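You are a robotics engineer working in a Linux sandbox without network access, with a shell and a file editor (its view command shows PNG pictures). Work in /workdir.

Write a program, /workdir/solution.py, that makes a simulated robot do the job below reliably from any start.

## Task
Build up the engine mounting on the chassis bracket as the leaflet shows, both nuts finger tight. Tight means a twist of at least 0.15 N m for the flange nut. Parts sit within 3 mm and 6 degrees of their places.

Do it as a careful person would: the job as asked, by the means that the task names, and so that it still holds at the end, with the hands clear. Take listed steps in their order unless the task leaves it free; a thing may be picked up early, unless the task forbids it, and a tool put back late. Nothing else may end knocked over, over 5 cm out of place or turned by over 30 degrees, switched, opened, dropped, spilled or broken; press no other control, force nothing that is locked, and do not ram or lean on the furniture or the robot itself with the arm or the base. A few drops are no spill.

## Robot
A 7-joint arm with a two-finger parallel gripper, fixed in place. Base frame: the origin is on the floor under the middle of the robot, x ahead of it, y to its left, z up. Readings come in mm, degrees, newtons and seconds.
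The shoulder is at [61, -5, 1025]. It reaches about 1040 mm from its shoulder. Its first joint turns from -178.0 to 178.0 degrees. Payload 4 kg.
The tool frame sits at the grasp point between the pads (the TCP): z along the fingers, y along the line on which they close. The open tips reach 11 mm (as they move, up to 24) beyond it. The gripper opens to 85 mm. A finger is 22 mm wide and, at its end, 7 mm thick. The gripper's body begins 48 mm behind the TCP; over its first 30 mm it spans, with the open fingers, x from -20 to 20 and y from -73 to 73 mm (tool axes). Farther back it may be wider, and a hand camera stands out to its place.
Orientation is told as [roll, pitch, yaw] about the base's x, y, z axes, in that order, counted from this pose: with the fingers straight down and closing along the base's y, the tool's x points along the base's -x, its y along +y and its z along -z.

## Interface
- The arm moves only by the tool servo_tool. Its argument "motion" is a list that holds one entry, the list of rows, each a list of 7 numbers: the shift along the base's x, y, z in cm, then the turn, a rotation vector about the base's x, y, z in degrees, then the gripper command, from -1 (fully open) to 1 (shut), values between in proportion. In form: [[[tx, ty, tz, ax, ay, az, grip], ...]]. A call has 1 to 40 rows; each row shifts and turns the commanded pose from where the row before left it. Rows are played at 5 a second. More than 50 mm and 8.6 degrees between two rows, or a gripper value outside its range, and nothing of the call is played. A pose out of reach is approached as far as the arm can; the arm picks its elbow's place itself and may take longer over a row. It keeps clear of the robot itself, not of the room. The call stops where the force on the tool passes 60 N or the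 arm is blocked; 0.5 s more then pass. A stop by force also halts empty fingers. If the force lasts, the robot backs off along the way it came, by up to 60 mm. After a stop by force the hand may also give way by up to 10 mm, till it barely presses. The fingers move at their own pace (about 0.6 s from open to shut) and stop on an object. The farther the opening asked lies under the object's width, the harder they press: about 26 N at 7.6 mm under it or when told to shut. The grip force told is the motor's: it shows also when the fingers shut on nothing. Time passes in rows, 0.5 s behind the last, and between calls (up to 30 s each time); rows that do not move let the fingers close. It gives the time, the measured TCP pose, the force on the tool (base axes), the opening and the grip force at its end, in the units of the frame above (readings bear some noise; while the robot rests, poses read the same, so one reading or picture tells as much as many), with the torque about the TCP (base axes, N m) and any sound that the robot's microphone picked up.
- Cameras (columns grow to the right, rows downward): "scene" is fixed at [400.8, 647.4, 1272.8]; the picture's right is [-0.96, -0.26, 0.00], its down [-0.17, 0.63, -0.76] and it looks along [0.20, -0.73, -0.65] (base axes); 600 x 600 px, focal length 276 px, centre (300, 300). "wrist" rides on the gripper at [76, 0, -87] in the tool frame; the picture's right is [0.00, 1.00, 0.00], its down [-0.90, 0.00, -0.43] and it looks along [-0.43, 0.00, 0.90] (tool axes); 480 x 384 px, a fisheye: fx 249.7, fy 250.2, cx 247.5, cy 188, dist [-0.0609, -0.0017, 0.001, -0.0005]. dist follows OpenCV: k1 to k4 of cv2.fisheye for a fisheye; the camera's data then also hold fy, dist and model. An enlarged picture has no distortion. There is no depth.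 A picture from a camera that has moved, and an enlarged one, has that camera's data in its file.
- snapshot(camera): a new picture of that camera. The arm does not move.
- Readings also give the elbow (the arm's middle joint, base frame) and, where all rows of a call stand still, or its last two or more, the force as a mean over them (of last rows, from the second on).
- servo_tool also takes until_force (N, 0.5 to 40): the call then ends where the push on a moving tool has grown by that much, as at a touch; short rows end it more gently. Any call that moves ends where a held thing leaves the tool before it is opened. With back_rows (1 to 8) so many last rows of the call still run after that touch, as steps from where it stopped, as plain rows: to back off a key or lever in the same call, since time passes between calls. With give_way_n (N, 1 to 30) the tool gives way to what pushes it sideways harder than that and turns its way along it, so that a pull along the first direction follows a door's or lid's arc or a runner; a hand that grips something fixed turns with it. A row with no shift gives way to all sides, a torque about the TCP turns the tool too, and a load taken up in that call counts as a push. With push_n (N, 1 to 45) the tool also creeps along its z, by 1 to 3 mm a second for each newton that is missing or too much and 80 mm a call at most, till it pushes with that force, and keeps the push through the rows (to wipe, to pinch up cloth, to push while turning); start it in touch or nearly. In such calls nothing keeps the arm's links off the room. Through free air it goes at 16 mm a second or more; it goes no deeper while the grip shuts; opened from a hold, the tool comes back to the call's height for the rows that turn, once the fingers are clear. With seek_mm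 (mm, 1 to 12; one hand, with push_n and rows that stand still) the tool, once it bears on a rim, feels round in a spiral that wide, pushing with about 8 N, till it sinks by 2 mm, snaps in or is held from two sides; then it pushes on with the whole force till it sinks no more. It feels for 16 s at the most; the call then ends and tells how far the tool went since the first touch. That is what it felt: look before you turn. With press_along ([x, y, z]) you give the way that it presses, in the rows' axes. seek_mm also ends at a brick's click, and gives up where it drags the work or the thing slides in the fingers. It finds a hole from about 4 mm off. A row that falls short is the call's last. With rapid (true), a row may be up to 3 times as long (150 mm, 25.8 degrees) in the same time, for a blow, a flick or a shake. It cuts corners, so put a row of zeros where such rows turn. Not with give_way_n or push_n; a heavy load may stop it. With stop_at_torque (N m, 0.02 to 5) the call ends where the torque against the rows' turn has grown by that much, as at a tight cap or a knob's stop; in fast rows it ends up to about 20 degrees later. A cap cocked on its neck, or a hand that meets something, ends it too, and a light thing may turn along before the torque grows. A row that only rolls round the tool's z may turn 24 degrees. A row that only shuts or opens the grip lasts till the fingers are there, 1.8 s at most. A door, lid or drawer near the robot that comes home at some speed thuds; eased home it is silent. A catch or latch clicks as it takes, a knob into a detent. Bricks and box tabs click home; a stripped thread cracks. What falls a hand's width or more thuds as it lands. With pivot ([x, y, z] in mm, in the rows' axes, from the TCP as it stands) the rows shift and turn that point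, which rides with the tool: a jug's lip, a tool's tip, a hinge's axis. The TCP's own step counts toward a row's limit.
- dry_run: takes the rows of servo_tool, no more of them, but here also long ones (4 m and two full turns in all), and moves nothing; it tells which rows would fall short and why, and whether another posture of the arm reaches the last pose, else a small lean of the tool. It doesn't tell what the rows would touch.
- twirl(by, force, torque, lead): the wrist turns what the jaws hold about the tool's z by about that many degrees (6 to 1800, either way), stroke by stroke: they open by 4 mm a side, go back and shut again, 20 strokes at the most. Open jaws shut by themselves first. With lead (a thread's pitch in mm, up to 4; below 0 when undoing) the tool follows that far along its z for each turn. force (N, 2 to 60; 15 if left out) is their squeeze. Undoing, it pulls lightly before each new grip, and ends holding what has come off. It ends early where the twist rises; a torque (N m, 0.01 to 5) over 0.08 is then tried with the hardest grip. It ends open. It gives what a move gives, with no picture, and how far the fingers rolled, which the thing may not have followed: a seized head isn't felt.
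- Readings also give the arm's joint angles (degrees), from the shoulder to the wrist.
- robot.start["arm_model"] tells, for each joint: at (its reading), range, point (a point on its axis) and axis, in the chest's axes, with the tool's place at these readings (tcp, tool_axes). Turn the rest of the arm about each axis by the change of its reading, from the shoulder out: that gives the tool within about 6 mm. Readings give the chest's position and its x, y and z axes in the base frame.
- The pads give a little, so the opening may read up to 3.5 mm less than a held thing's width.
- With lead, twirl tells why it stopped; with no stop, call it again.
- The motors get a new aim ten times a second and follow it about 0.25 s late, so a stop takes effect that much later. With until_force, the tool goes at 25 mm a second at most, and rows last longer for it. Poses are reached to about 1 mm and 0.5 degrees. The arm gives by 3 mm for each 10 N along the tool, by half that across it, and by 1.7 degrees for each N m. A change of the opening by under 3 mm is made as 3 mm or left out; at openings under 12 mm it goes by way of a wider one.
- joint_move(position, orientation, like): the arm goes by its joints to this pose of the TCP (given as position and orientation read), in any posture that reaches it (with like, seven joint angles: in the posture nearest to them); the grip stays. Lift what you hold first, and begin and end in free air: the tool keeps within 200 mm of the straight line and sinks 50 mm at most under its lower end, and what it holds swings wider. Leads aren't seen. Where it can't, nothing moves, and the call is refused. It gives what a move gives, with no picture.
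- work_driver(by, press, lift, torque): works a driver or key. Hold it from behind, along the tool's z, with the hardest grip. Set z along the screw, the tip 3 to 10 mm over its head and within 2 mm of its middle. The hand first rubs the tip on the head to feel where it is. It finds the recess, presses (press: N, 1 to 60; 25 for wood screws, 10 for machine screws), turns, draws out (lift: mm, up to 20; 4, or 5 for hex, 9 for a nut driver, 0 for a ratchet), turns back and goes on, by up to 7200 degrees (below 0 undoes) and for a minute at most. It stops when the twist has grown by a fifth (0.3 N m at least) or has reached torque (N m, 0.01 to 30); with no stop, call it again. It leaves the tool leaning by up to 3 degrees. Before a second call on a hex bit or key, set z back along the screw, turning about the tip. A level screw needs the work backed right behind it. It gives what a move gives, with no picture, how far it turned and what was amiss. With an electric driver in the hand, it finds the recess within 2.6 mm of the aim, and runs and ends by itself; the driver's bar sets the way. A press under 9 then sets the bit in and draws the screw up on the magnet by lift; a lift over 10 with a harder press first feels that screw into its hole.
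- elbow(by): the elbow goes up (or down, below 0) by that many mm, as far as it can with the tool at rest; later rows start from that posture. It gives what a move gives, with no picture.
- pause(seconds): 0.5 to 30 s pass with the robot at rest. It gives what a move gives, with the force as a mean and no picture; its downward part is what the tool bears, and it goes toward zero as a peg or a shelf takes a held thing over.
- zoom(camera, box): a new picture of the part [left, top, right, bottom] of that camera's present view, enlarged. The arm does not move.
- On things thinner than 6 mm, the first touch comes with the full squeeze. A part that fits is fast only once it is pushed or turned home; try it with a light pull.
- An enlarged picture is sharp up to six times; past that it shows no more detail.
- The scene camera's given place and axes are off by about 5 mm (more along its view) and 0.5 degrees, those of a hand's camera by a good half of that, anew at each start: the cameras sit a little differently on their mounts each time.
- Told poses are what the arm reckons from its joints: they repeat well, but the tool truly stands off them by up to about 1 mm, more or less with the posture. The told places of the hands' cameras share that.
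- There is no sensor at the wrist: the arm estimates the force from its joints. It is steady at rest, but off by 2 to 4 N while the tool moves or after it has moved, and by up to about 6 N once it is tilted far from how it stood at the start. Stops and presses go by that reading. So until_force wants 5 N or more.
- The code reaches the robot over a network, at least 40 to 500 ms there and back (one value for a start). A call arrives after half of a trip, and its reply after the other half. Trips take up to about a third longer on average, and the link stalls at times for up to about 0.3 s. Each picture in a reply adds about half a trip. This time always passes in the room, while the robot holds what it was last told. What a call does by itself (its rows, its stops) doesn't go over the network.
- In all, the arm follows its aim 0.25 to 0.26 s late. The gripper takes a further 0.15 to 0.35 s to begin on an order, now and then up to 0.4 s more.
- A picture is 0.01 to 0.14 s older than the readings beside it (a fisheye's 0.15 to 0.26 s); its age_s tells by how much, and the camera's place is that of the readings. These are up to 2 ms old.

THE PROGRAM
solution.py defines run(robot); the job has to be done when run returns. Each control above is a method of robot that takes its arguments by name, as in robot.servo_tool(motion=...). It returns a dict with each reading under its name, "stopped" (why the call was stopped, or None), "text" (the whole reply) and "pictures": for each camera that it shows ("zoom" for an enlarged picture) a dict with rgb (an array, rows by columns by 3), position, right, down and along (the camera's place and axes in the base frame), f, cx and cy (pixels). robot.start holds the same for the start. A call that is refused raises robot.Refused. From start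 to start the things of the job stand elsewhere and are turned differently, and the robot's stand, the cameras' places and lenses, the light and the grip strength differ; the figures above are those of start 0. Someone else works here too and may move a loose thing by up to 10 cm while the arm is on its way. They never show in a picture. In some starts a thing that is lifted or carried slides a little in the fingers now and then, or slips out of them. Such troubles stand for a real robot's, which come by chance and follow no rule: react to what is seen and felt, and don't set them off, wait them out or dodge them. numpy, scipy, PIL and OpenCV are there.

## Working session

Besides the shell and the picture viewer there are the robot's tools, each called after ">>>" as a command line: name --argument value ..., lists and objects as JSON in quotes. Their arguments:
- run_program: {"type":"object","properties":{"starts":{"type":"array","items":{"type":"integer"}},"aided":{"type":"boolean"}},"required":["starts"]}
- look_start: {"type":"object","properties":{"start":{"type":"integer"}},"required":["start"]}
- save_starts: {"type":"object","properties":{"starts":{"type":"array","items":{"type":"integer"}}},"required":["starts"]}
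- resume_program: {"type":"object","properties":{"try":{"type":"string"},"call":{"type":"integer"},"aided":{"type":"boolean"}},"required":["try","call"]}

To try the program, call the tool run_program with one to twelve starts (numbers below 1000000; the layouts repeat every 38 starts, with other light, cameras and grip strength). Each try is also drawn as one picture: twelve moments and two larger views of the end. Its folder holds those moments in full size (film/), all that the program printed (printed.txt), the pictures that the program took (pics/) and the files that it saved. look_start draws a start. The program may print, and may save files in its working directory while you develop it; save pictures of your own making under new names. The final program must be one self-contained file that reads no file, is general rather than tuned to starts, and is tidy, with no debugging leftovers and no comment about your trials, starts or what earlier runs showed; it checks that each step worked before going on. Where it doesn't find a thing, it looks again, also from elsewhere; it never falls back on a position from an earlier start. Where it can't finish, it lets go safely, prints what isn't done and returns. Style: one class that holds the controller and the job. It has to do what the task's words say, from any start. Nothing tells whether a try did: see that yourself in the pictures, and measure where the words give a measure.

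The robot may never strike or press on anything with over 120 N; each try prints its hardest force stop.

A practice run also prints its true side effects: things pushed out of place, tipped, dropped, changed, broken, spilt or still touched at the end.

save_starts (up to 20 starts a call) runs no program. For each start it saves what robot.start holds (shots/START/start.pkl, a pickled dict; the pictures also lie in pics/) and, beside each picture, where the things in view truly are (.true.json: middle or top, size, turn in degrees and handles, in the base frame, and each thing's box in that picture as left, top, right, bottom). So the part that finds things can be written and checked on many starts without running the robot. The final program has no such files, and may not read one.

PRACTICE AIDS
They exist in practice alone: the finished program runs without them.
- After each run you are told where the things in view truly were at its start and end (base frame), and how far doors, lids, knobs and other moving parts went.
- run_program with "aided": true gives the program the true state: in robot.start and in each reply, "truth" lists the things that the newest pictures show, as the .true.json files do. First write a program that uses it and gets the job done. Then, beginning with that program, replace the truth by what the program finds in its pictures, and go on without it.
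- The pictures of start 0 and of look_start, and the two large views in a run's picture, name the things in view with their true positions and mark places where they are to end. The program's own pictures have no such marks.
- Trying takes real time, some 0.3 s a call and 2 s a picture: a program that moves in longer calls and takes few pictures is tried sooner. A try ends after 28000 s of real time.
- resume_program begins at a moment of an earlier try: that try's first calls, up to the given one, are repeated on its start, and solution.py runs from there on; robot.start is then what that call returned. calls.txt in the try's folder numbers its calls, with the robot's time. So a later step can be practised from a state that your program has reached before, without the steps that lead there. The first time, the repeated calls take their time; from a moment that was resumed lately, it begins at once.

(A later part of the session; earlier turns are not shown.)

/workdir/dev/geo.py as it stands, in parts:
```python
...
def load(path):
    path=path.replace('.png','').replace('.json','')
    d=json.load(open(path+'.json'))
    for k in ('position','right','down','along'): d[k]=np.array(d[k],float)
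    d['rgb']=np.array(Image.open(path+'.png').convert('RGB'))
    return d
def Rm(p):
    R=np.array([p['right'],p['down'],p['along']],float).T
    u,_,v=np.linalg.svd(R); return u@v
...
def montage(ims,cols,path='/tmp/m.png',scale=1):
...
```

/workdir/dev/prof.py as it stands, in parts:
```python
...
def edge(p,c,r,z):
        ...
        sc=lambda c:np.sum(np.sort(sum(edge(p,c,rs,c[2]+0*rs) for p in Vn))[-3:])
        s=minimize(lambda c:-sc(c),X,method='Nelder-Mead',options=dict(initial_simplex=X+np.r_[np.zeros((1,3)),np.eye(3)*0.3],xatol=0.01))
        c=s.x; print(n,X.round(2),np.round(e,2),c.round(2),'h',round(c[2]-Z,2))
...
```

View /tmp/m.png

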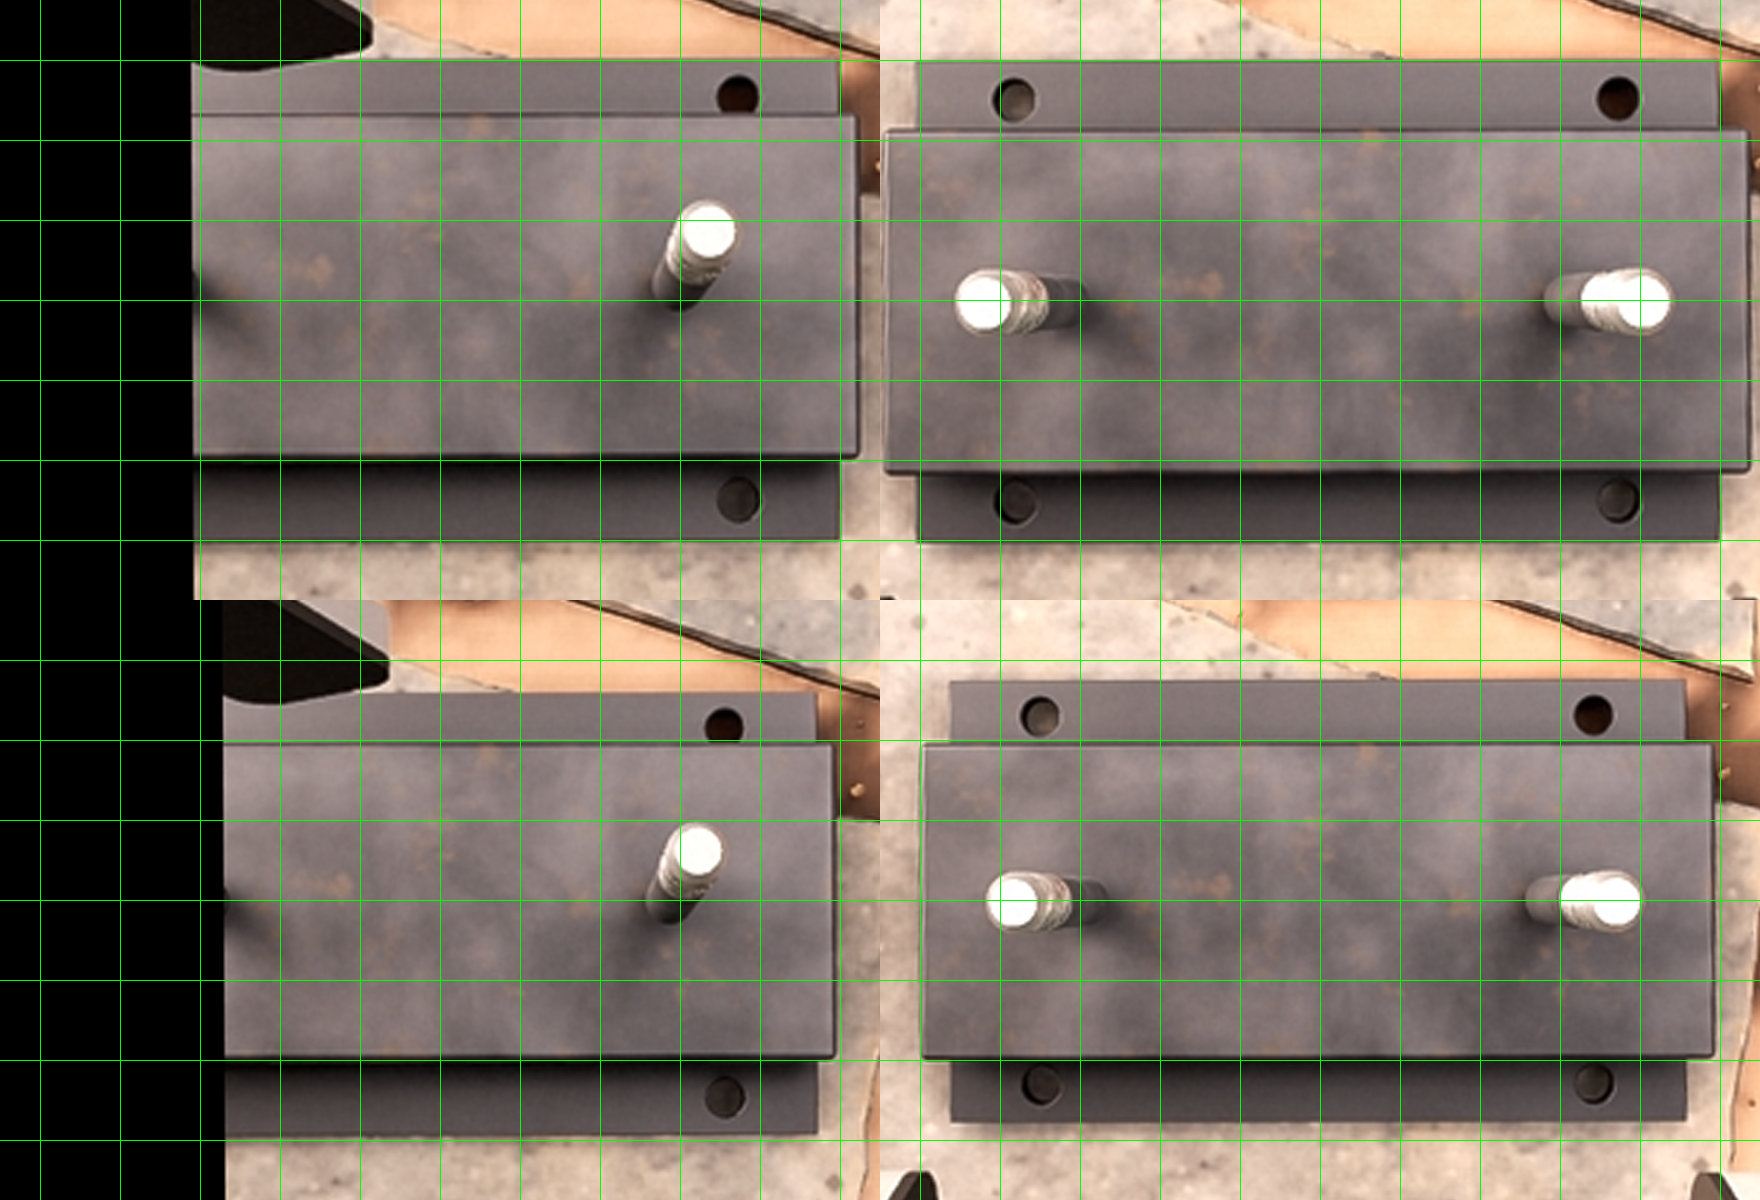

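```bash
cd /workdir/dev; python - <<'EOF'
from prof import *
V=pickle.load(open('V0.pkl','rb')); Z=717.68
F=V['foot']
h=[]
for uv in ([(137,247),(125,194),(228,297),(187,108)],[(338,283),(355,225),(265,106),(288,287)]):
    X,e=tri([(p,u) for p,u in zip(F,uv)])
    rs=np.arange(12,27,0.1)
    sc=lambda c:np.sum(np.sort(sum(edge(p,c,rs,c[2]+0*rs) for p in F))[-3:])
    c=minimize(lambda c:-sc(c),X,method='Nelder-Mead',options=dict(initial_simplex=X+np.r_[np.zeros((1,3)),np.eye(3)*0.5],xatol=0.01)).x
    s=sum(edge(p,c,rs,c[2]+0*rs) for p in F); print(e,c-[0,0,Z],rs[np.argmax(s)], rs[70+np.argmax(s[70:])]); h.append(c)
print('spacing',np.linalg.norm(h[0]-h[1]))
c=(h[0]+h[1])/2; d=h[1]-h[0]; ang=np.arctan2(d[1],d[0]); a=d/np.linalg.norm(d); b=np.array([-a[1],a[0],0])
for uv in ([(198,247),(200,254)],[(282,258),(288,264)],[(280,288),(286,287)],[(196,274),(197,275)]):
    X,e=tri([(p,u) for p,u in zip(F[:2],uv[:2])]); print((X-c)@a,(X-c)@b,X[2]-Z,np.round(e,1))
for n,X in (('stud',(510.7,246.4,806)),('stud2',(592,165.5,806))):
    P=V[n][:3]; best=[]
    for dx in np.arange(-2,2.1,.5):
        for dy in np.arange(-2,2.1,.5):
            best.append((sum(edge(p,(X[0]+dx,X[1]+dy),4.4,806.) for p in P),dx,dy))
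    _,dx,dy=max(best); X=np.array(X)+[dx,dy,0]
    print(n,minimize(lambda c:-sum(edge(p,c,4.4,c[2]) for p in P),X,method='Nelder-Mead',options=dict(initial_simplex=X+np.r_[np.zeros((1,3)),np.eye(3)*0.3],xatol=0.01)).x)
EOF
```

```text
[np.float64(1.322687411729693), np.float64(1.0324235842010387), np.float64(1.1559232535012545), np.float64(0.5121130222786744)] [490.4333099   83.83183223   7.56009794] 15.599999999999987 24.799999999999955
[np.float64(0.9678565179615843), np.float64(1.0578535808511673), np.float64(0.3235022433488491), np.float64(0.8053255476372455)] [422.46205524 177.76779162   7.68108091] 15.599999999999987 24.699999999999953
spacing 115.94856861582844
-18.431350942082933 5.432497909526213 51.014914109909114 [0.6 0.6]
18.127999441550664 6.802204866462835 51.98667155158387 [0.3 0.3]
19.695326838108826 -5.250903737222881 52.12053711733472 [0.2 0.2]
-18.321675114154363 -5.355523860115334 51.37015121152126 [0.5 0.5]
stud [510.66973855 246.41985893 805.96872039]
stud2 [592.69871354 164.38972714 805.82806905]
```

```bash
mkdir -p /workdir/src; cd /workdir; cat > src/core.py <<'EOF'
import cv2
import numpy as np
from scipy.spatial.transform import Rotation

UP = np.array([0.0, 0.0, 1.0])
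TILES = [(-0.53, 0.53, -0.92, 0.14), (-1.51, -0.45, -0.92, 0.14), (0.45, 1.51, -0.92, 0.14)]


def spin(axis, degrees):
    return Rotation.from_rotvec(np.asarray(axis, float) * degrees, degrees=True).as_matrix()


def wrap(degrees):
    return (degrees + 180.0) % 360.0 - 180.0


def flat(degrees):
    return np.array([np.cos(np.radians(degrees)), np.sin(np.radians(degrees)), 0.0])


def bearing(v):
    return float(np.degrees(np.arctan2(v[1], v[0])))


class Fitter:
    def __init__(self, robot):
        self.robot = robot
        self.reading = robot.start
        self.aim, self.aim_axes = self.position, self.axes
        self.grip = -1.0
        self.lens = robot.start["pictures"]["wrist"]
        model = robot.start["arm_model"]
        shoulder, elbow, wrist = (np.array(model["point"][i], float) for i in (1, 3, 5))
        self.shoulder = shoulder + robot.start["chest position"]
        self.upper_arm = np.linalg.norm(elbow - shoulder)
        self.forearm = np.linalg.norm(wrist - elbow)
        self.hand_length = np.linalg.norm(model["tcp"] - wrist)
        lens_axes = np.array([self.lens[k] for k in ("right", "down", "along")], float).T
        self.mount = self.axes.T @ (self.lens["position"] - self.position), self.axes.T @ lens_axes
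        self.mount_error = np.zeros(6)

    @property
    def position(self):
        return np.array(self.reading["position"], float)

    @property
    def axes(self):
        turn = Rotation.from_euler("xyz", self.reading["orientation"], degrees=True)
        return turn.as_matrix() @ np.diag([-1.0, 1.0, -1.0])

    @staticmethod
    def hand_axes(heading, lean=0.0):
        return spin(UP, heading) @ spin([0, 1, 0], -lean) @ np.diag([1.0, -1.0, -1.0])

    @staticmethod
    def heading(axes):
        return bearing(axes[:, 1]) + 90.0

    def azimuth(self, point):
        return bearing(point[:2] - self.shoulder[:2])

    def path(self, point, axes, pace):
        twist = wrap(self.heading(self.aim_axes) - self.azimuth(self.aim))
        joint = self.reading["joint angles"][6]
        twist = joint + wrap(twist - joint)
        swing = (wrap(self.heading(axes) - self.azimuth(point)) - twist
                 + wrap(self.azimuth(point) - self.azimuth(self.aim)))
        rest = Rotation.from_matrix(spin(UP, -swing) @ axes @ self.aim_axes.T).as_rotvec(degrees=True)
        steps = max(np.linalg.norm(point - self.aim) / pace, (abs(swing) + np.linalg.norm(rest)) / 7.0)
        shares = np.linspace(0, 1, int(np.ceil(steps + 1e-6)) + 1)[1:]
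        return [(self.aim + s * (point - self.aim), spin(UP, s * swing) @ spin(rest, s) @ self.aim_axes)
                for s in shares]

    def move(self, point, axes=None, pace=30.0, rest=3, **options):
        point = np.array(point, float)
        poses = self.path(point, self.aim_axes if axes is None else axes, pace)
        poses += poses[-1:] * rest
        for first in range(0, len(poses), 40):
            rows = []
            for there, turned in poses[first:first + 40]:
                turn = Rotation.from_matrix(turned @ self.aim_axes.T).as_rotvec(degrees=True)
                rows.append([float(v) for v in (*(there - self.aim) / 10, *turn, self.grip)])
                self.aim, self.aim_axes = there, turned
            self.reading = self.robot.servo_tool(motion=[rows], **options)
            if self.reading["stopped"] or np.linalg.norm(self.position - self.aim) > 15:
                self.aim, self.aim_axes = self.position, self.axes
                return False
        return True

    def zoom(self, window):
        x0, x1, y0, y1 = window
        run = np.linspace(0, 1, 9)
        xs, ys = x0 + (x1 - x0) * run, y0 + (y1 - y0) * run
        lens = self.lens
        matrix = np.array([[lens["f"], 0, lens["cx"]], [0, lens.get("fy", lens["f"]), lens["cy"]], [0, 0, 1]])

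        def pixels(x, y):
            points = np.stack(np.broadcast_arrays(x, y), -1)[None].astype(float)
            return cv2.fisheye.distortPoints(points, matrix, np.array(lens["dist"], float))[0]

        height, width = lens["rgb"].shape[:2]
        box = [pixels(x0, ys)[:, 0].max(), pixels(xs, y0)[:, 1].max(),
               pixels(x1, ys)[:, 0].min(), pixels(xs, y1)[:, 1].min()]
        box = np.clip(np.round(box), 0, [width, height] * 2).astype(int).tolist()
        picture = dict(self.robot.zoom(camera="wrist", box=box)["pictures"]["zoom"])
        picture["hand"] = self.position, self.axes, self.reading["gripper_width"]
        return picture
EOF
cat src/core.py > solution.py; cat >> solution.py <<'EOF'

import pickle
def run(robot):
    f = Fitter(robot)
    p = f.position; d = p - f.shoulder; d[2] = 0
    q = f.shoulder + d * min(1, 400 / np.linalg.norm(d)); q[2] = 1080
    R = f.hand_axes(f.heading(f.axes), -10)
    log = []
    for k in (0, 1):
        ok = f.move(q + [0, -np.sign(q[1]) * 50 * k, 0], R)
        print(ok, f.reading['position'], f.reading['orientation'], f.reading['joint angles'], f.reading['stopped'])
        log.append([f.zoom(w) for w in TILES])
    print([(p['f'], p['cx'], p['cy']) for p in log[0]], f.mount)
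    pickle.dump(log, open('log.pkl', 'wb'))
EOF
```

```text
(no output)
```

>>> run_program --starts '[0,1,2,3,4,5,6,11,12,14,15,19]'

```text
start 0: the program ran to its end; ended at 8 s after 8 calls; force stops 0; side effects: none; picture: runs/009_start0/film.png
truly, at the start (base frame, mm): 
truly, at the end (base frame, mm): 
True [437.1, -138.1, 1079.8] [-0.1, -10.0, 0.1] [15.8, 6.3, 44.3, 96.1, -9.5, 70.8, -149.5] None
True [437.3, -87.8, 1080.1] [-0.1, -10.0, 0.1] [22.1, 3.3, 40.3, 98.4, -5.5, 69.6, -160.5] None
[(451.9, 239.8, 417.6), (453.8, 684.8, 421.0), (453.8, -205.2, 421.0)] (array([ 76.5,   0.3, -86.3]), array([[ 4.000e-04, -9.028e-01, -4.302e-01],
       [ 1.000e+00,  2.000e-04,  3.000e-04],
       [-2.000e-04, -4.302e-01,  9.028e-01]]))

start 1: the program ran to its end; ended at 7 s after 8 calls; force stops 0; side effects: none; picture: runs/009_start1/film.png
truly, at the start (base frame, mm): 
truly, at the end (base frame, mm): 
True [203.9, 372.7, 1079.9] [-0.1, -9.9, -0.1] [70.1, 10.5, -7.5, 89.5, 11.3, 78.2, 100.4] None
True [204.2, 322.6, 1079.9] [-0.1, -9.9, -0.1] [67.3, 3.9, -7.3, 97.1, 10.4, 76.6, 103.2] None
[(451.9, 239.8, 417.6), (453.8, 684.8, 421.0), (453.8, -205.2, 421.0)] (array([ 7.61496110e+01, -4.94947291e-02, -8.62332551e+01]), array([[ 3.98254062e-04, -9.02254354e-01, -4.31425927e-01],
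       [ 1.00000022e+00,  6.52980060e-04, -5.74731641e-04],
       [ 7.44633282e-04, -4.31425444e-01,  9.02254725e-01]]))

start 2: the program ran to its end; ended at 4 s after 8 calls; force stops 0; side effects: none; picture: runs/009_start2/film.png
truly, at the start (base frame, mm): 
truly, at the end (base frame, mm): 
True [420.3, 168.1, 1079.5] [0.0, -10.0, 0.2] [-8.7, 8.7, -43.1, 94.2, 12.1, 71.3, 143.4] None
True [420.5, 118.2, 1080.2] [0.1, -10.0, 0.2] [-16.4, 4.8, -40.2, 97.3, 7.5, 69.9, 154.7] None
[(451.9, 239.8, 417.6), (453.8, 684.8, 421.0), (453.8, -205.2, 421.0)] (array([ 76.1,  -0.5, -86.3]), array([[ 8.000e-04, -9.033e-01, -4.293e-01],
       [ 1.000e+00,  3.000e-04,  1.200e-03],
       [-9.000e-04, -4.293e-01,  9.032e-01]]))

start 3: the program ran to its end; ended at 8 s after 8 calls; force stops 0; side effects: none; picture: runs/009_start3/film.png
truly, at the start (base frame, mm): 
truly, at the end (base frame, mm): 
True [318.1, 305.5, 1079.9] [-0.1, -9.8, 0.0] [50.1, 8.3, -6.8, 92.1, 9.6, 74.5, 121.1] None
True [317.4, 255.1, 1079.9] [-0.1, -9.8, 0.0] [46.1, 2.8, -5.3, 98.3, 8.3, 73.0, 126.7] None
[(451.9, 239.8, 417.6), (453.8, 684.8, 421.0), (453.8, -205.2, 421.0)] (array([ 76.15068062,   0.25056448, -86.26691752]), array([[-8.97904235e-04, -9.02148134e-01, -4.31575202e-01],
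       [ 1.00000057e+00, -5.46757578e-04, -8.74545794e-04],
       [ 5.43761228e-04, -4.31576814e-01,  9.02147981e-01]]))

start 4: the program ran to its end; ended at 7 s after 8 calls; force stops 0; side effects: none; picture: runs/009_start4/film.png
truly, at the start (base frame, mm): 
truly, at the end (base frame, mm): 
True [425.9, 155.4, 1080.0] [0.1, -9.8, 0.1] [-12.1, 8.9, -44.4, 94.1, 11.8, 71.3, 145.6] None
True [425.7, 105.2, 1080.0] [0.1, -9.8, 0.1] [-19.9, 5.2, -41.6, 97.0, 7.3, 69.9, 156.9] None
[(451.9, 239.8, 417.6), (453.8, 684.8, 421.0), (453.8, -205.2, 421.0)] (array([ 76.15108846,   0.16735459, -86.26722274]), array([[ 9.47771604e-04, -9.02951992e-01, -4.29874203e-01],
       [ 9.99999873e-01,  2.77255224e-04,  1.74752262e-03],
       [-1.39834796e-03, -4.29876602e-01,  9.02951104e-01]]))

start 5: the program ran to its end; ended at 6 s after 8 calls; force stops 0; side effects: none; picture: runs/009_start5/film.png
truly, at the start (base frame, mm): 
truly, at the end (base frame, mm): 
True [452.8, 59.2, 1080.0] [0.1, -10.1, -0.1] [-42.5, 11.6, -62.5, 94.7, 14.3, 70.6, 157.7] None
True [452.3, 8.8, 1080.0] [0.1, -10.1, -0.1] [-51.6, 10.3, -61.9, 95.5, 11.3, 69.9, 167.8] None
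[(451.9, 239.8, 417.6), (453.8, 684.8, 421.0), (453.8, -205.2, 421.0)] (array([ 76.49988348,  -0.13351762, -86.4       ]), array([[ 2.45330651e-04, -9.01900197e-01, -4.32001785e-01],
       [ 1.00000109e+00,  6.74113024e-04, -6.46016014e-04],
       [ 8.00000000e-04, -4.32000000e-01,  9.01900000e-01]]))

start 6: the program ran to its end; ended at 5 s after 8 calls; force stops 0; side effects: none; picture: runs/009_start6/film.png
truly, at the start (base frame, mm): 
truly, at the end (base frame, mm): 
True [413.7, -191.4, 1080.3] [0.1, -10.2, 0.1] [-1.8, 6.4, 35.5, 95.3, -10.5, 71.6, -140.4] None
True [412.8, -141.8, 1080.5] [0.1, -10.2, 0.1] [4.2, 2.4, 31.7, 98.9, -6.4, 70.2, -150.8] None
[(451.9, 239.8, 417.6), (453.8, 684.8, 421.0), (453.8, -205.2, 421.0)] (array([ 76.15056486,   0.2326448 , -86.3672238 ]), array([[ 1.85187080e-03, -9.01551473e-01, -4.32773845e-01],
       [ 1.00000476e+00,  2.32518428e-03, -5.52585896e-04],
       [ 1.60323456e-03, -4.32774163e-01,  9.01546041e-01]]))

start 11: the program ran to its end; ended at 4 s after 8 calls; force stops 0; side effects: none; picture: runs/009_start11/film.png
truly, at the start (base frame, mm): 
truly, at the end (base frame, mm): 
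True [136.7, -392.5, 1079.6] [0.1, -9.8, 0.1] [-85.9, 11.5, 1.0, 88.1, -10.1, 80.1, -91.3] None
True [136.8, -342.7, 1079.9] [0.1, -9.8, 0.1] [-85.0, 4.8, 1.3, 96.0, -10.1, 78.8, -91.7] None
[(451.9, 239.8, 417.6), (453.8, 684.8, 421.0), (453.8, -205.2, 421.0)] (array([ 76.2,   0. , -86.3]), array([[ 5.000e-04, -9.024e-01, -4.308e-01],
       [ 1.000e+00,  1.000e-04,  9.000e-04],
       [-7.000e-04, -4.308e-01,  9.024e-01]]))

start 12: the program ran to its end; ended at 8 s after 8 calls; force stops 0; side effects: none; picture: runs/009_start12/film.png
truly, at the start (base frame, mm): 
truly, at the end (base frame, mm): 
True [306.3, 295.7, 1080.1] [0.0, -9.8, -0.1] [49.4, 6.4, -8.1, 94.3, 9.5, 74.3, 120.3] None
True [306.5, 245.4, 1080.0] [0.0, -9.7, -0.1] [45.4, 0.8, -6.1, 100.3, 8.1, 73.0, 126.4] None
[(451.9, 239.8, 417.6), (453.8, 684.8, 421.0), (453.8, -205.2, 421.0)] (array([ 75.9,   0.2, -86.2]), array([[-2.000e-04, -9.030e-01, -4.295e-01],
       [ 1.000e+00,  2.000e-04, -8.000e-04],
       [ 8.000e-04, -4.295e-01,  9.030e-01]]))

start 14: the program ran to its end; ended at 4 s after 8 calls; force stops 0; side effects: none; picture: runs/009_start14/film.png
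truly, at the start (base frame, mm): 
truly, at the end (base frame, mm): 
True [209.7, 370.8, 1079.8] [-0.1, -9.8, -0.1] [72.7, 10.3, -3.1, 89.6, 10.3, 78.0, 102.3] None
True [209.8, 321.1, 1079.9] [-0.1, -9.8, -0.1] [70.3, 3.8, -3.0, 97.1, 9.9, 76.5, 104.6] None
[(451.9, 239.8, 417.6), (453.8, 684.8, 421.0), (453.8, -205.2, 421.0)] (array([ 76.44984296,   0.31698755, -86.33313982]), array([[-0.00215536, -0.90215944, -0.43142771],
       [ 1.00000445, -0.00137377, -0.00211883],
       [ 0.0013491 , -0.43142915,  0.90215203]]))

start 15: the program ran to its end; ended at 5 s after 8 calls; force stops 0; side effects: none; picture: runs/009_start15/film.png
truly, at the start (base frame, mm): 
truly, at the end (base frame, mm): 
True [443.2, 102.5, 1079.8] [0.0, -9.9, 0.0] [-42.5, 19.1, -79.2, 94.3, 25.4, 74.7, 140.1] None
True [442.3, 53.0, 1080.2] [0.0, -9.9, 0.0] [-55.1, 18.9, -83.9, 96.0, 24.3, 73.9, 147.8] None
[(451.9, 239.8, 417.6), (453.8, 684.8, 421.0), (453.8, -205.2, 421.0)] (array([ 76.2,  -0.1, -86.3]), array([[-3.000e-04, -9.022e-01, -4.313e-01],
       [ 1.000e+00, -4.000e-04,  0.000e+00],
       [-2.000e-04, -4.313e-01,  9.022e-01]]))

start 19: the program ran to its end; ended at 5 s after 8 calls; force stops 0; side effects: none; picture: runs/009_start19/film.png
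truly, at the start (base frame, mm): 
truly, at the end (base frame, mm): 
True [333.8, -291.5, 1080.0] [0.2, -9.9, 0.0] [-51.4, 7.7, 2.0, 92.7, -8.6, 73.9, -124.6] None
True [333.3, -241.2, 1079.8] [0.0, -9.9, 0.0] [-47.8, 2.4, 0.1, 98.7, -7.7, 72.3, -130.2] None
[(451.9, 239.8, 417.6), (453.8, 684.8, 421.0), (453.8, -205.2, 421.0)] (array([ 76.1,   0.2, -86.4]), array([[-1.000e-03, -9.019e-01, -4.320e-01],
       [ 1.000e+00, -1.000e-03, -2.000e-04],
       [-3.000e-04, -4.320e-01,  9.019e-01]]))
```

```bash
cd /workdir; ls runs
```

```text
001_start0
003_start0
004_start3
005_start0
006_start0
007_start0
008_start0
009_start0
009_start1
009_start11
009_start12
009_start14
009_start15
009_start19
009_start2
009_start3
009_start4
009_start5
009_start6
```

```bash
cd /workdir/dev; cat > det.py <<'EOF'
from geo import *
import pickle, time
def place(p):
    p['C']=np.array(p['position'],float); p['R']=Rm(p)
    p['K']=np.array([[p['f'],0,p['cx']-.5],[0,p['f'],p['cy']-.5],[0,0,1]])
    return p
def rectify(p,img,z,corner,scale,shape):
    # grid: row -> y, col -> x
    A=np.array([[1/scale,0,corner[0]-p['C'][0]],[0,1/scale,corner[1]-p['C'][1]],[0,0,z-p['C'][2]]])
    H=p['K']@p['R'].T@A
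    fl=cv2.WARP_INVERSE_MAP
    out=cv2.warpPerspective(img,H,shape[::-1],flags=fl|cv2.INTER_LINEAR,borderMode=cv2.BORDER_REPLICATE)
    m=np.zeros(img.shape[:2],np.uint8); m[3:-3,3:-3]=1
    ok=cv2.warpPerspective(m,H,shape[::-1],flags=fl|cv2.INTER_NEAREST)
    ok&=(H[2,0]*np.arange(shape[1])[None]+H[2,1]*np.arange(shape[0])[:,None]+H[2,2]>0)
    return out,ok
def field(pics,z,corner,scale,shape,sig=0.05):
    S=np.zeros(shape+(2,),np.float32); N=np.zeros(shape,np.float32)
    for p in pics:
        if 'log' not in p: p['log']=cv2.GaussianBlur(np.log(p['rgb'].astype(np.float32)+15),(0,0),0.7)
        im,ok=rectify(p,p['log'],z,corner,scale,shape)
        x,y,w,h=cv2.boundingRect(ok)
        if w<3 or h<3: continue
        sl=np.s_[y:y+h,x:x+w]; im=im[sl]; ok=ok[sl]
        gx=cv2.Scharr(im,cv2.CV_32F,1,0,scale=1/32); gy=cv2.Scharr(im,cv2.CV_32F,0,1,scale=1/32)
        one=np.ones((1,3),np.float32)/3
        xx,yy,xy=(cv2.transform(a,one) for a in (gx*gx,gy*gy,gx*gy))
        k=ok/(xx+yy+sig**2)
        S[sl][...,0]+=(xx-yy)*k; S[sl][...,1]+=2*xy*k; N[sl]+=ok
    return S/np.maximum(N,2)[...,None],N
def ring(F,r,scale):
    n=int(r*scale+3); y,x=np.mgrid[-n:n+1,-n:n+1]; d=np.hypot(x,y); a=np.arctan2(y,x)
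    w=np.maximum(0,1-abs(d-r*scale)); w/=w.sum()
    return cv2.filter2D(F[...,0],-1,(w*np.cos(2*a)).astype(np.float32))+cv2.filter2D(F[...,1],-1,(w*np.sin(2*a)).astype(np.float32))
def level(A,B):
    sift=cv2.SIFT_create(1200,contrastThreshold=0.015); zs=[]
    for a,b in zip(A,B):
        (ka,da),(kb,db)=(sift.detectAndCompute(cv2.cvtColor(p['rgb'],cv2.COLOR_RGB2GRAY),None) for p in (a,b))
        if len(ka)<2 or len(kb)<2: continue
        m=[x for x,y in cv2.BFMatcher().knnMatch(da,db,2) if x.distance<0.7*y.distance]
        if not m: continue
        ua=np.array([ka[x.queryIdx].pt for x in m]); ub=np.array([kb[x.trainIdx].pt for x in m])
        P=[p['K']@p['R'].T@np.c_[np.eye(3),-p['C']] for p in (a,b)]
        X=cv2.triangulatePoints(*P,ua.T,ub.T); zs+=list(X[2]/X[3])
    zs=np.array(zs); c=np.arange(400,1000); n=(abs(zs[None]-c[:,None])<5).sum(1); z=c[np.argmax(n)]
    return np.median(zs[abs(zs-z)<6]),n.max(),len(zs)
def peaks(S,n,gap):
    S=S.copy(); out=[]
    for _ in range(n):
        _,v,_,l=cv2.minMaxLoc(S); out.append((v,l)); cv2.circle(S,l,int(gap),-1,-1)
    return out
if __name__=='__main__':
    ims=[]
    for s in (0,1,2,3,4,5,6,11,12,14,15,19):
        A,B=pickle.load(open(f'../runs/009_start{s}/log.pkl','rb'))
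        for p in A+B: place(p)
        t=time.time(); z,n,m=level(A,B); t1=time.time()
        sc=0.7; corner=(-100,-800); shape=(int(1600*sc),int(1000*sc))
        F={h:field(A+B,z+h,corner,sc,shape)[0] for h in (5,20)}
        cup=(ring(F[5],7,sc)+np.maximum(ring(F[5],26,sc),ring(F[5],27.5,sc)))/2
        rub=(ring(F[20],9.8,sc)+ring(F[20],23.5,sc))/2
        print(s,round(z,1),n,m,round(t1-t,1),round(time.time()-t1,1),[round(v,2) for v,l in peaks(cup,6,20)],[round(v,2) for v,l in peaks(rub,6,20)])
        im=np.zeros(shape+(3,),np.uint8)
        for p in A[::-1]:
            o,ok=rectify(p,p['rgb'],z+10,corner,sc,shape); im[ok>0]=o[ok>0]
        for S,c,r in ((cup,(255,0,0),24),(rub,(0,0,255),21)):
            for v,l in peaks(S,6,20):
                if v>0.35: cv2.circle(im,l,r,c,2)
        ims.append(np.ascontiguousarray(im.transpose(1,0,2)[::-1,::-1]))
    montage(ims,3,scale=0.55)
EOF
python det.py
```

```text
0 717.0 573 1105 0.3 0.4 [0.87, 0.83, 0.74, 0.74, 0.58, 0.57] [0.89, 0.78, 0.69, 0.51, 0.49, 0.47]
1 719.1 510 1163 0.3 0.4 [0.94, 0.88, 0.61, 0.48, 0.47, 0.37] [0.85, 0.57, 0.47, 0.46, 0.37, 0.36]
2 712.0 990 1894 0.3 0.4 [0.92, 0.92, 0.7, 0.62, 0.55, 0.49] [0.91, 0.62, 0.5, 0.5, 0.49, 0.44]
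3 723.8 596 1294 0.3 0.4 [0.97, 0.87, 0.64, 0.61, 0.51, 0.5] [0.91, 0.89, 0.78, 0.55, 0.54, 0.53]
4 714.5 434 959 0.3 0.4 [0.95, 0.78, 0.58, 0.52, 0.52, 0.45] [0.91, 0.77, 0.55, 0.49, 0.47, 0.41]
5 716.9 444 947 0.3 0.4 [0.94, 0.89, 0.83, 0.59, 0.58, 0.57] [0.89, 0.85, 0.74, 0.59, 0.57, 0.52]
6 728.2 300 662 0.3 0.4 [0.82, 0.79, 0.56, 0.54, 0.52, 0.5] [0.84, 0.8, 0.76, 0.66, 0.44, 0.42]
11 726.5 386 954 0.2 0.4 [0.67, 0.59, 0.52, 0.43, 0.38, 0.3] [0.81, 0.71, 0.49, 0.42, 0.41, 0.3]
12 726.0 507 1276 0.3 0.4 [0.95, 0.62, 0.47, 0.44, 0.33, 0.33] [0.89, 0.46, 0.43, 0.43, 0.33, 0.33]
14 716.7 420 1058 0.3 0.4 [0.95, 0.86, 0.81, 0.65, 0.55, 0.47] [0.88, 0.76, 0.54, 0.51, 0.49, 0.43]
15 716.3 460 994 0.3 0.4 [0.95, 0.87, 0.86, 0.84, 0.6, 0.57] [0.84, 0.81, 0.53, 0.53, 0.52, 0.44]
19 719.1 548 1284 0.3 0.4 [0.94, 0.87, 0.81, 0.77, 0.65, 0.61] [0.88, 0.85, 0.78, 0.69, 0.53, 0.52]
```

View /tmp/m.png

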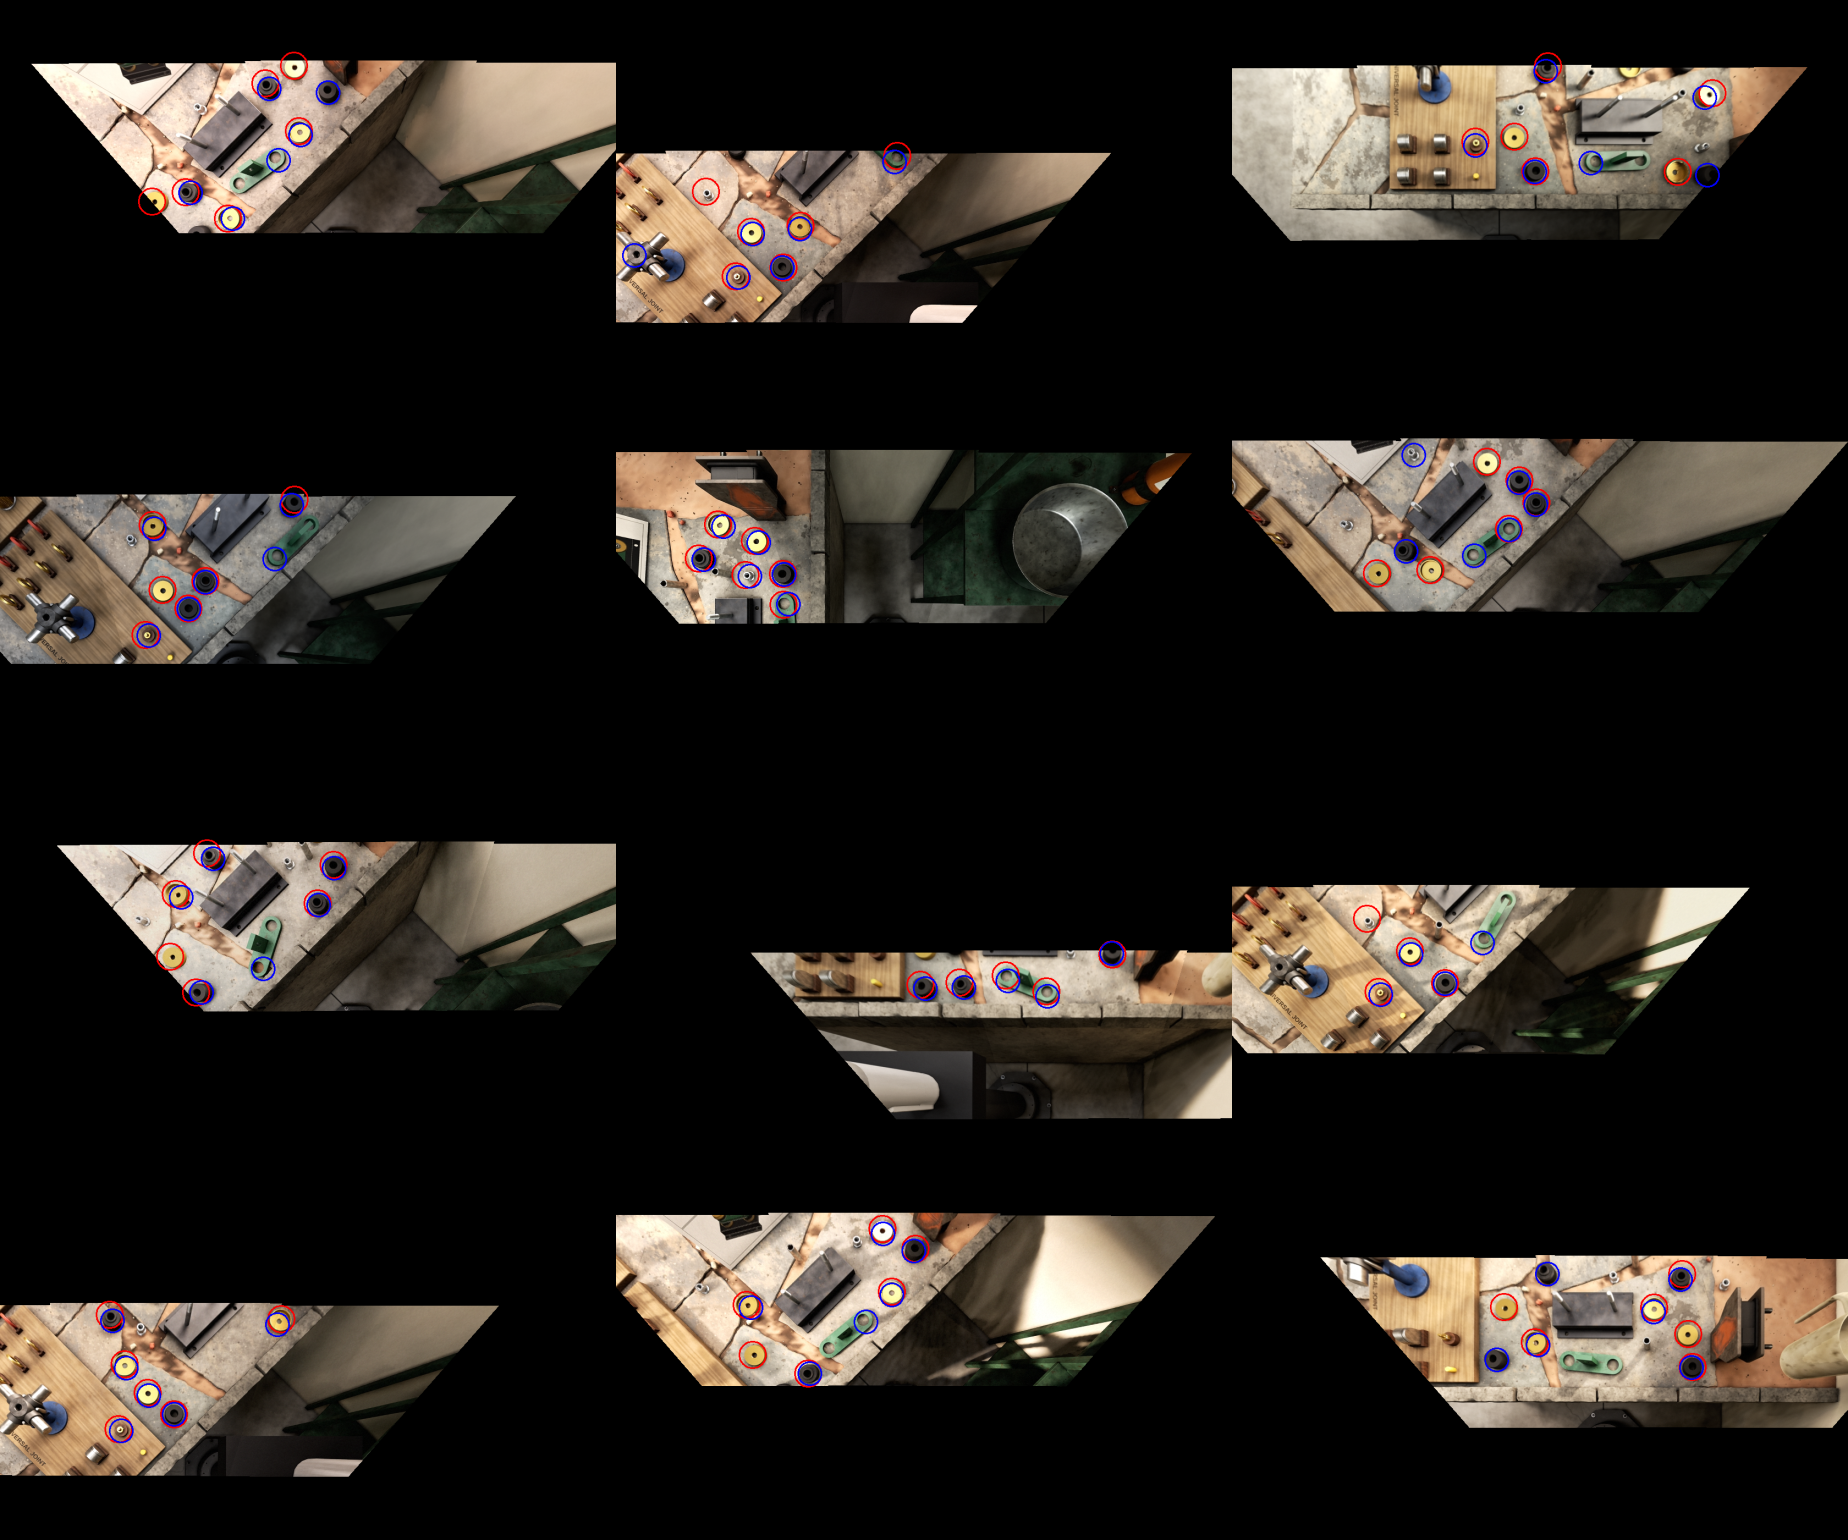

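```bash
cd /workdir/dev; cat > det2.py <<'EOF'
from det import *
def rect_pts(hx,hy,ends=True):
    P=[(x,s*hy,90) for x in np.arange(-hx,hx+.1,2) for s in(-1,1)]
    if ends: P+=[(s*hx,y,0) for y in np.arange(-hy,hy+.1,1) for s in(-1,1)]
    return np.array(P)
def outline(F,P,ang,scale):
    a=np.radians(ang); c,s=np.cos(a),np.sin(a)
    xy=P[:,:2]@np.array([[c,s],[-s,c]])*scale; n=int(abs(xy).max())+2
    i=np.round(xy).astype(int)+n; out=0
    for k,fn in enumerate((np.cos,np.sin)):
        K=np.zeros((2*n+1,2*n+1),np.float32); np.add.at(K,(i[:,1],i[:,0]),fn(2*(np.radians(P[:,2])+a))/len(P))
        out=out+cv2.filter2D(F[...,k],-1,K,borderType=cv2.BORDER_CONSTANT)
    return out
if __name__=='__main__':
    ims=[]
    for s in (0,1,2,3,4,5,6,11,12,14,15,19):
        A,B=pickle.load(open(f'../runs/009_start{s}/log.pkl','rb'))
        for p in A+B: place(p)
        z,n,m=level(A,B); t1=time.time()
        sc=0.5; corner=(-100,-800); shape=(int(1600*sc),int(1000*sc))
        F={h:field(A+B,z+h,corner,sc,shape)[0] for h in (4,28)}
        res=[]
        for ang in np.arange(0,180,2.):
            S=0.7*outline(F[28],rect_pts(99.5,39.5),ang,sc)+0.3*outline(F[4],rect_pts(99.5,60,False),ang,sc)
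            _,v,_,l=cv2.minMaxLoc(S); res.append((v,ang,np.array(l)/sc+corner))
        res.sort(key=lambda r:-r[0]); b=res[0]
        sec=[r for r in res if np.linalg.norm(r[2]-b[2])>40][0]
        print(s,round(time.time()-t1,1),np.round(b[0],2),b[1:],np.round(sec[0],2),sec[1:])
EOF
python det2.py
```

```text
0 6.0 0.69 (np.float64(136.0), array([552., 208.])) 0.39 (np.float64(142.0), array([480., 130.]))
1 5.3 0.51 (np.float64(134.0), array([478., 274.])) 0.42 (np.float64(48.0), array([164., 478.]))
2 5.9 0.71 (np.float64(90.0), array([ 590., -198.])) 0.43 (np.float64(0.0), array([506., 174.]))
3 6.4 0.6 (np.float64(134.0), array([552., 204.])) 0.42 (np.float64(46.0), array([412., 700.]))
4 6.2 0.35 (np.float64(178.0), array([432., -60.])) 0.35 (np.float64(90.0), array([650., 496.]))
5 5.9 0.71 (np.float64(136.0), array([590., 238.])) 0.37 (np.float64(126.0), array([510., 166.]))
6 6.0 0.6 (np.float64(136.0), array([580., 164.])) 0.36 (np.float64(144.0), array([504.,  84.]))
11 5.9 0.45 (np.float64(90.0), array([ 356., -254.])) 0.37 (np.float64(0.0), array([ 64., -98.]))
12 5.8 0.38 (np.float64(44.0), array([316., 396.])) 0.36 (np.float64(42.0), array([472., 692.]))
14 6.0 0.49 (np.float64(134.0), array([486., 274.])) 0.41 (np.float64(46.0), array([168., 480.]))
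15 6.0 0.7 (np.float64(136.0), array([552., 278.])) 0.39 (np.float64(126.0), array([472., 202.]))
19 5.6 0.78 (np.float64(90.0), array([ 488., -144.])) 0.43 (np.float64(0.0), array([408., 222.]))
```

```bash
cd /workdir; python - <<'EOF'
s=open('src/core.py').read()
s=s.replace('''        picture = dict(self.robot.zoom(camera="wrist", box=box)["pictures"]["zoom"])
        picture["hand"] = self.position, self.axes, self.reading["gripper_width"]
        return picture
''','''        shot = self.robot.zoom(camera="wrist", box=box)["pictures"]["zoom"]
        told = Rotation.from_matrix(np.array([shot[k] for k in ("right", "down", "along")]).T).as_matrix()
        picture = dict(rgb=shot["rgb"], told=(np.array(shot["position"], float), told),
                       K=np.array([[shot["f"], 0, shot["cx"] - 0.5], [0, shot["f"], shot["cy"] - 0.5], [0, 0, 1]]),
                       hand=(self.position, self.axes, self.reading["gripper_width"]))
        return self.place_camera(picture, self.mount_error)

    @staticmethod
    def place_camera(picture, error):
        place, axes = picture["told"]
        picture["eye"], picture["axes"] = place + axes @ error[:3], axes @ spin(error[3:], 1.0)
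        return picture

    def reach_margin(self, point, axes):
        wrist = point - self.hand_length * axes[:, 2] - self.shoulder
        span = np.linalg.norm(wrist)
        return min(self.upper_arm + self.forearm - 15.0 - span, span - 275.0)

    def sweep(self, eye, heading, lean, windows=TILES):
        axes = self.hand_axes(heading, lean)
        point = eye - axes @ self.mount[0]
        while self.reach_margin(point, axes) < 10 and np.linalg.norm(point[:2] - self.shoulder[:2]) > 450:
            point -= 10 * flat(self.azimuth(point))
        ok = self.move(point, axes, pace=40)
        print('sweep', ok, point.round(), round(heading), lean, self.reading['joint angles'], self.reading['stopped'])
        return [self.zoom(window) for window in windows]

    def stereo(self, eye, heading, lean):
        return [self.sweep(eye + side * 25 * flat(heading + 90), heading, lean) for side in (-1, 1)]

    @staticmethod
    def grid(middle, half, scale):
        half = np.broadcast_to(half, 2)
        return np.array(middle[:2]) - half, scale, tuple(int(2 * h * scale) + 1 for h in half)

    @staticmethod
    def rectify(picture, image, level, grid):
        corner, scale, size = grid
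        plane = np.diag([1 / scale, 1 / scale, 0.0])
        plane[:, 2] = np.r_[corner, level] - picture["eye"]
        warp = picture["K"] @ picture["axes"].T @ plane
        inside = np.zeros(image.shape[:2], np.uint8)
        inside[3:-3, 3:-3] = 1
        seen = cv2.warpPerspective(inside, warp, size, flags=cv2.WARP_INVERSE_MAP | cv2.INTER_NEAREST)
        seen &= warp[2, 0] * np.arange(size[0]) + warp[2, 1] * np.arange(size[1])[:, None] + warp[2, 2] > 0
        return cv2.warpPerspective(image, warp, size, flags=cv2.WARP_INVERSE_MAP | cv2.INTER_LINEAR,
                                   borderMode=cv2.BORDER_REPLICATE), seen

    @staticmethod
    def shades(picture):
        if "shades" not in picture:
            picture["shades"] = cv2.GaussianBlur(np.log(picture["rgb"].astype(np.float32) + 15), (0, 0), 0.7)
        return picture["shades"]

    def edge_field(self, pictures, level, grid):
        total = np.zeros(grid[2][::-1] + (2,), np.float32)
        count = np.zeros(grid[2][::-1], np.float32)
        mean = np.full((1, 3), 1 / 3, np.float32)
        for picture in pictures:
            image, seen = self.rectify(picture, self.shades(picture), level, grid)
            x, y, w, h = cv2.boundingRect(seen)
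            if min(w, h) < 3:
                continue
            part = np.s_[y:y + h, x:x + w]
            gx, gy = (cv2.Scharr(image[part], cv2.CV_32F, i, 1 - i, scale=1 / 32) for i in (1, 0))
            xx, yy, xy = (cv2.transform(product, mean) for product in (gx * gx, gy * gy, gx * gy))
            weight = seen[part] / (xx + yy + 0.05 ** 2)
            total[part] += np.dstack([(xx - yy) * weight, 2 * xy * weight])
            count[part] += seen[part]
        return total / np.maximum(count, min(2, len(pictures)))[..., None]

    @staticmethod
    def correlate(field, weights, normals):
        weights = weights / weights.sum()
        return sum(cv2.filter2D(field[..., i], -1, (weights * part(2 * normals)).astype(np.float32),
                                borderType=cv2.BORDER_CONSTANT) for i, part in enumerate((np.cos, np.sin)))

    def ring_score(self, field, radius, scale):
        n = int(radius * scale) + 2
        y, x = np.mgrid[-n:n + 1, -n:n + 1]
        return self.correlate(field, np.maximum(0, 1 - abs(np.hypot(x, y) - radius * scale)), np.arctan2(y, x))

    def box_score(self, field, half, angle, scale):
        n = int(np.hypot(*half) * scale) + 2
        y, x = np.mgrid[-n:n + 1, -n:n + 1]
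        c, s, _ = flat(angle)
        along, across = abs(c * x + s * y) - half[0] * scale, abs(c * y - s * x) - half[1] * scale
        ends = along > across
        weights = np.maximum(0, 1 - abs(np.maximum(along, across))) * np.where(ends, 2, 1)
        return self.correlate(field, weights, np.radians(angle + np.where(ends, 0, 90)))

    @staticmethod
    def peaks(score, grid, least, apart, most=30):
        score, found = score.copy(), []
        while len(found) < most:
            _, best, _, cell = cv2.minMaxLoc(score)
            if best < least:
                break
            found.append((best, grid[0] + np.array(cell) / grid[1]))
            cv2.circle(score, cell, int(apart * grid[1]), -1.0, -1)
        return found

    @staticmethod
    def matched_pixels(a, b):
        for picture in (a, b):
            if "marks" not in picture:
                grey = cv2.cvtColor(picture["rgb"], cv2.COLOR_RGB2GRAY)
                keys, looks = cv2.SIFT_create(1200, contrastThreshold=0.01).detectAndCompute(grey, None)
                picture["marks"] = np.array([key.pt for key in keys]).reshape(-1, 2) - 0.25, looks
        if min(len(a["marks"][0]), len(b["marks"][0])) < 2:
            return np.zeros((0, 2)), np.zeros((0, 2))
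        pairs = [(m.queryIdx, m.trainIdx) for m, second in cv2.BFMatcher().knnMatch(a["marks"][1], b["marks"][1], 2)
                 if m.distance < 0.75 * second.distance]
        first, second = np.array(pairs, int).reshape(-1, 2).T
        return a["marks"][0][first], b["marks"][0][second]

    def bench_points(self, left, right):
        points = [np.zeros((0, 3))]
        for a, b in zip(left, right):
            pixels = self.matched_pixels(a, b)
            if len(pixels[0]):
                cameras = [p["K"] @ p["axes"].T @ np.c_[np.eye(3), -p["eye"]] for p in (a, b)]
                found = cv2.triangulatePoints(*cameras, pixels[0].T, pixels[1].T)
                points.append((found[:3] / found[3]).T)
        points = np.concatenate(points)
        levels = np.arange(left[0]["eye"][2] - 700, left[0]["eye"][2] - 200)
        close = abs(points[:, 2] - levels[:, None]) < 6
        return points[close[np.argmax(close.sum(1))]]

    def find_bracket(self):
        eye = self.shoulder + 400 * flat(self.azimuth(self.aim))
        eye[2] = self.aim[2] + 150
        for attempt in range(8):
            left, right = self.stereo(eye, self.azimuth(eye), 18.0)
            bench = self.bench_points(left, right)
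            goal = self.shoulder + spin(UP, 25 * (attempt + 1) * (-1) ** attempt) @ (eye - self.shoulder)
            if len(bench) > 40:
                self.level = np.median(bench[:, 2])
                grid = self.grid(eye, 650, 0.7)
                low, high = (self.edge_field(left + right, self.level + h, grid) for h in (6, 20))
                cups = self.ring_score(low, 7, 0.7) + self.ring_score(low, 26.5, 0.7)
                rubbers = self.ring_score(high, 9.8, 0.7) + self.ring_score(high, 23.5, 0.7)
                parts = [spot for _, spot in self.peaks(np.maximum(cups, rubbers) / 2, grid, 0.6, 40)]
                goal = np.mean(parts or bench[:, :2], axis=0)
                grid = self.grid(goal, 330, 0.5)
                low, high = (self.edge_field(left + right, self.level + h, grid) for h in (4, 28))
                best = []
                for angle in np.arange(0, 180, 2.0):
                    score = (0.7 * self.box_score(high, (99.5, 39.5), angle, 0.5)
                             + 0.3 * self.box_score(low, (99.5, 60), angle, 0.5))
                    best += [(value, angle, spot) for value, spot in self.peaks(score, grid, -1, 1, 1)]
                score, angle, spot = max(best, key=lambda entry: entry[0])
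                print('bracket', attempt, len(bench), self.level, len(parts), goal, score, angle, spot)
                if score > 0.55:
                    self.middle = np.r_[spot, self.level]
                    self.inward = angle + 90 if abs(wrap(angle + 90 - self.azimuth(spot))) < 90 else angle - 90
                    return
            radius = np.clip(np.linalg.norm(goal[:2] - self.shoulder[:2]) - 40 + 50 * (attempt % 3 - 1), 330, 560)
            eye[:2] = (self.shoulder + radius * flat(self.azimuth(goal)))[:2]
        raise RuntimeError
''')
open('src/core.py','w').write(s)
EOF
cat src/core.py > solution.py; cat >> solution.py <<'EOF'

import pickle
def run(robot):
    f = Fitter(robot)
    f.find_bracket()
    n, u = flat(f.inward), flat(f.inward + 90)
    pairs = []
    for a, b, lean in ((-170, -20, 8), (-20, -20, 8), (130, -20, 8), (80, 0, 30), (-170, 0, 30)):
        pairs.append(f.stereo(f.middle + a * u + b * n + 370 * UP, f.inward, lean))
    low = []
    for side in (90, -90):
        f.move(f.middle + 260 * UP, f.hand_axes(f.inward + side))
        low.append(f.sweep(f.middle + 240 * UP + 76 * flat(f.inward + side), f.inward + side, 0))
        f.move(f.middle + 260 * UP)
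    pickle.dump(dict(pairs=pairs, low=low, middle=f.middle, inward=f.inward), open('log.pkl', 'wb'))
EOF
```

```text
(no output)
```

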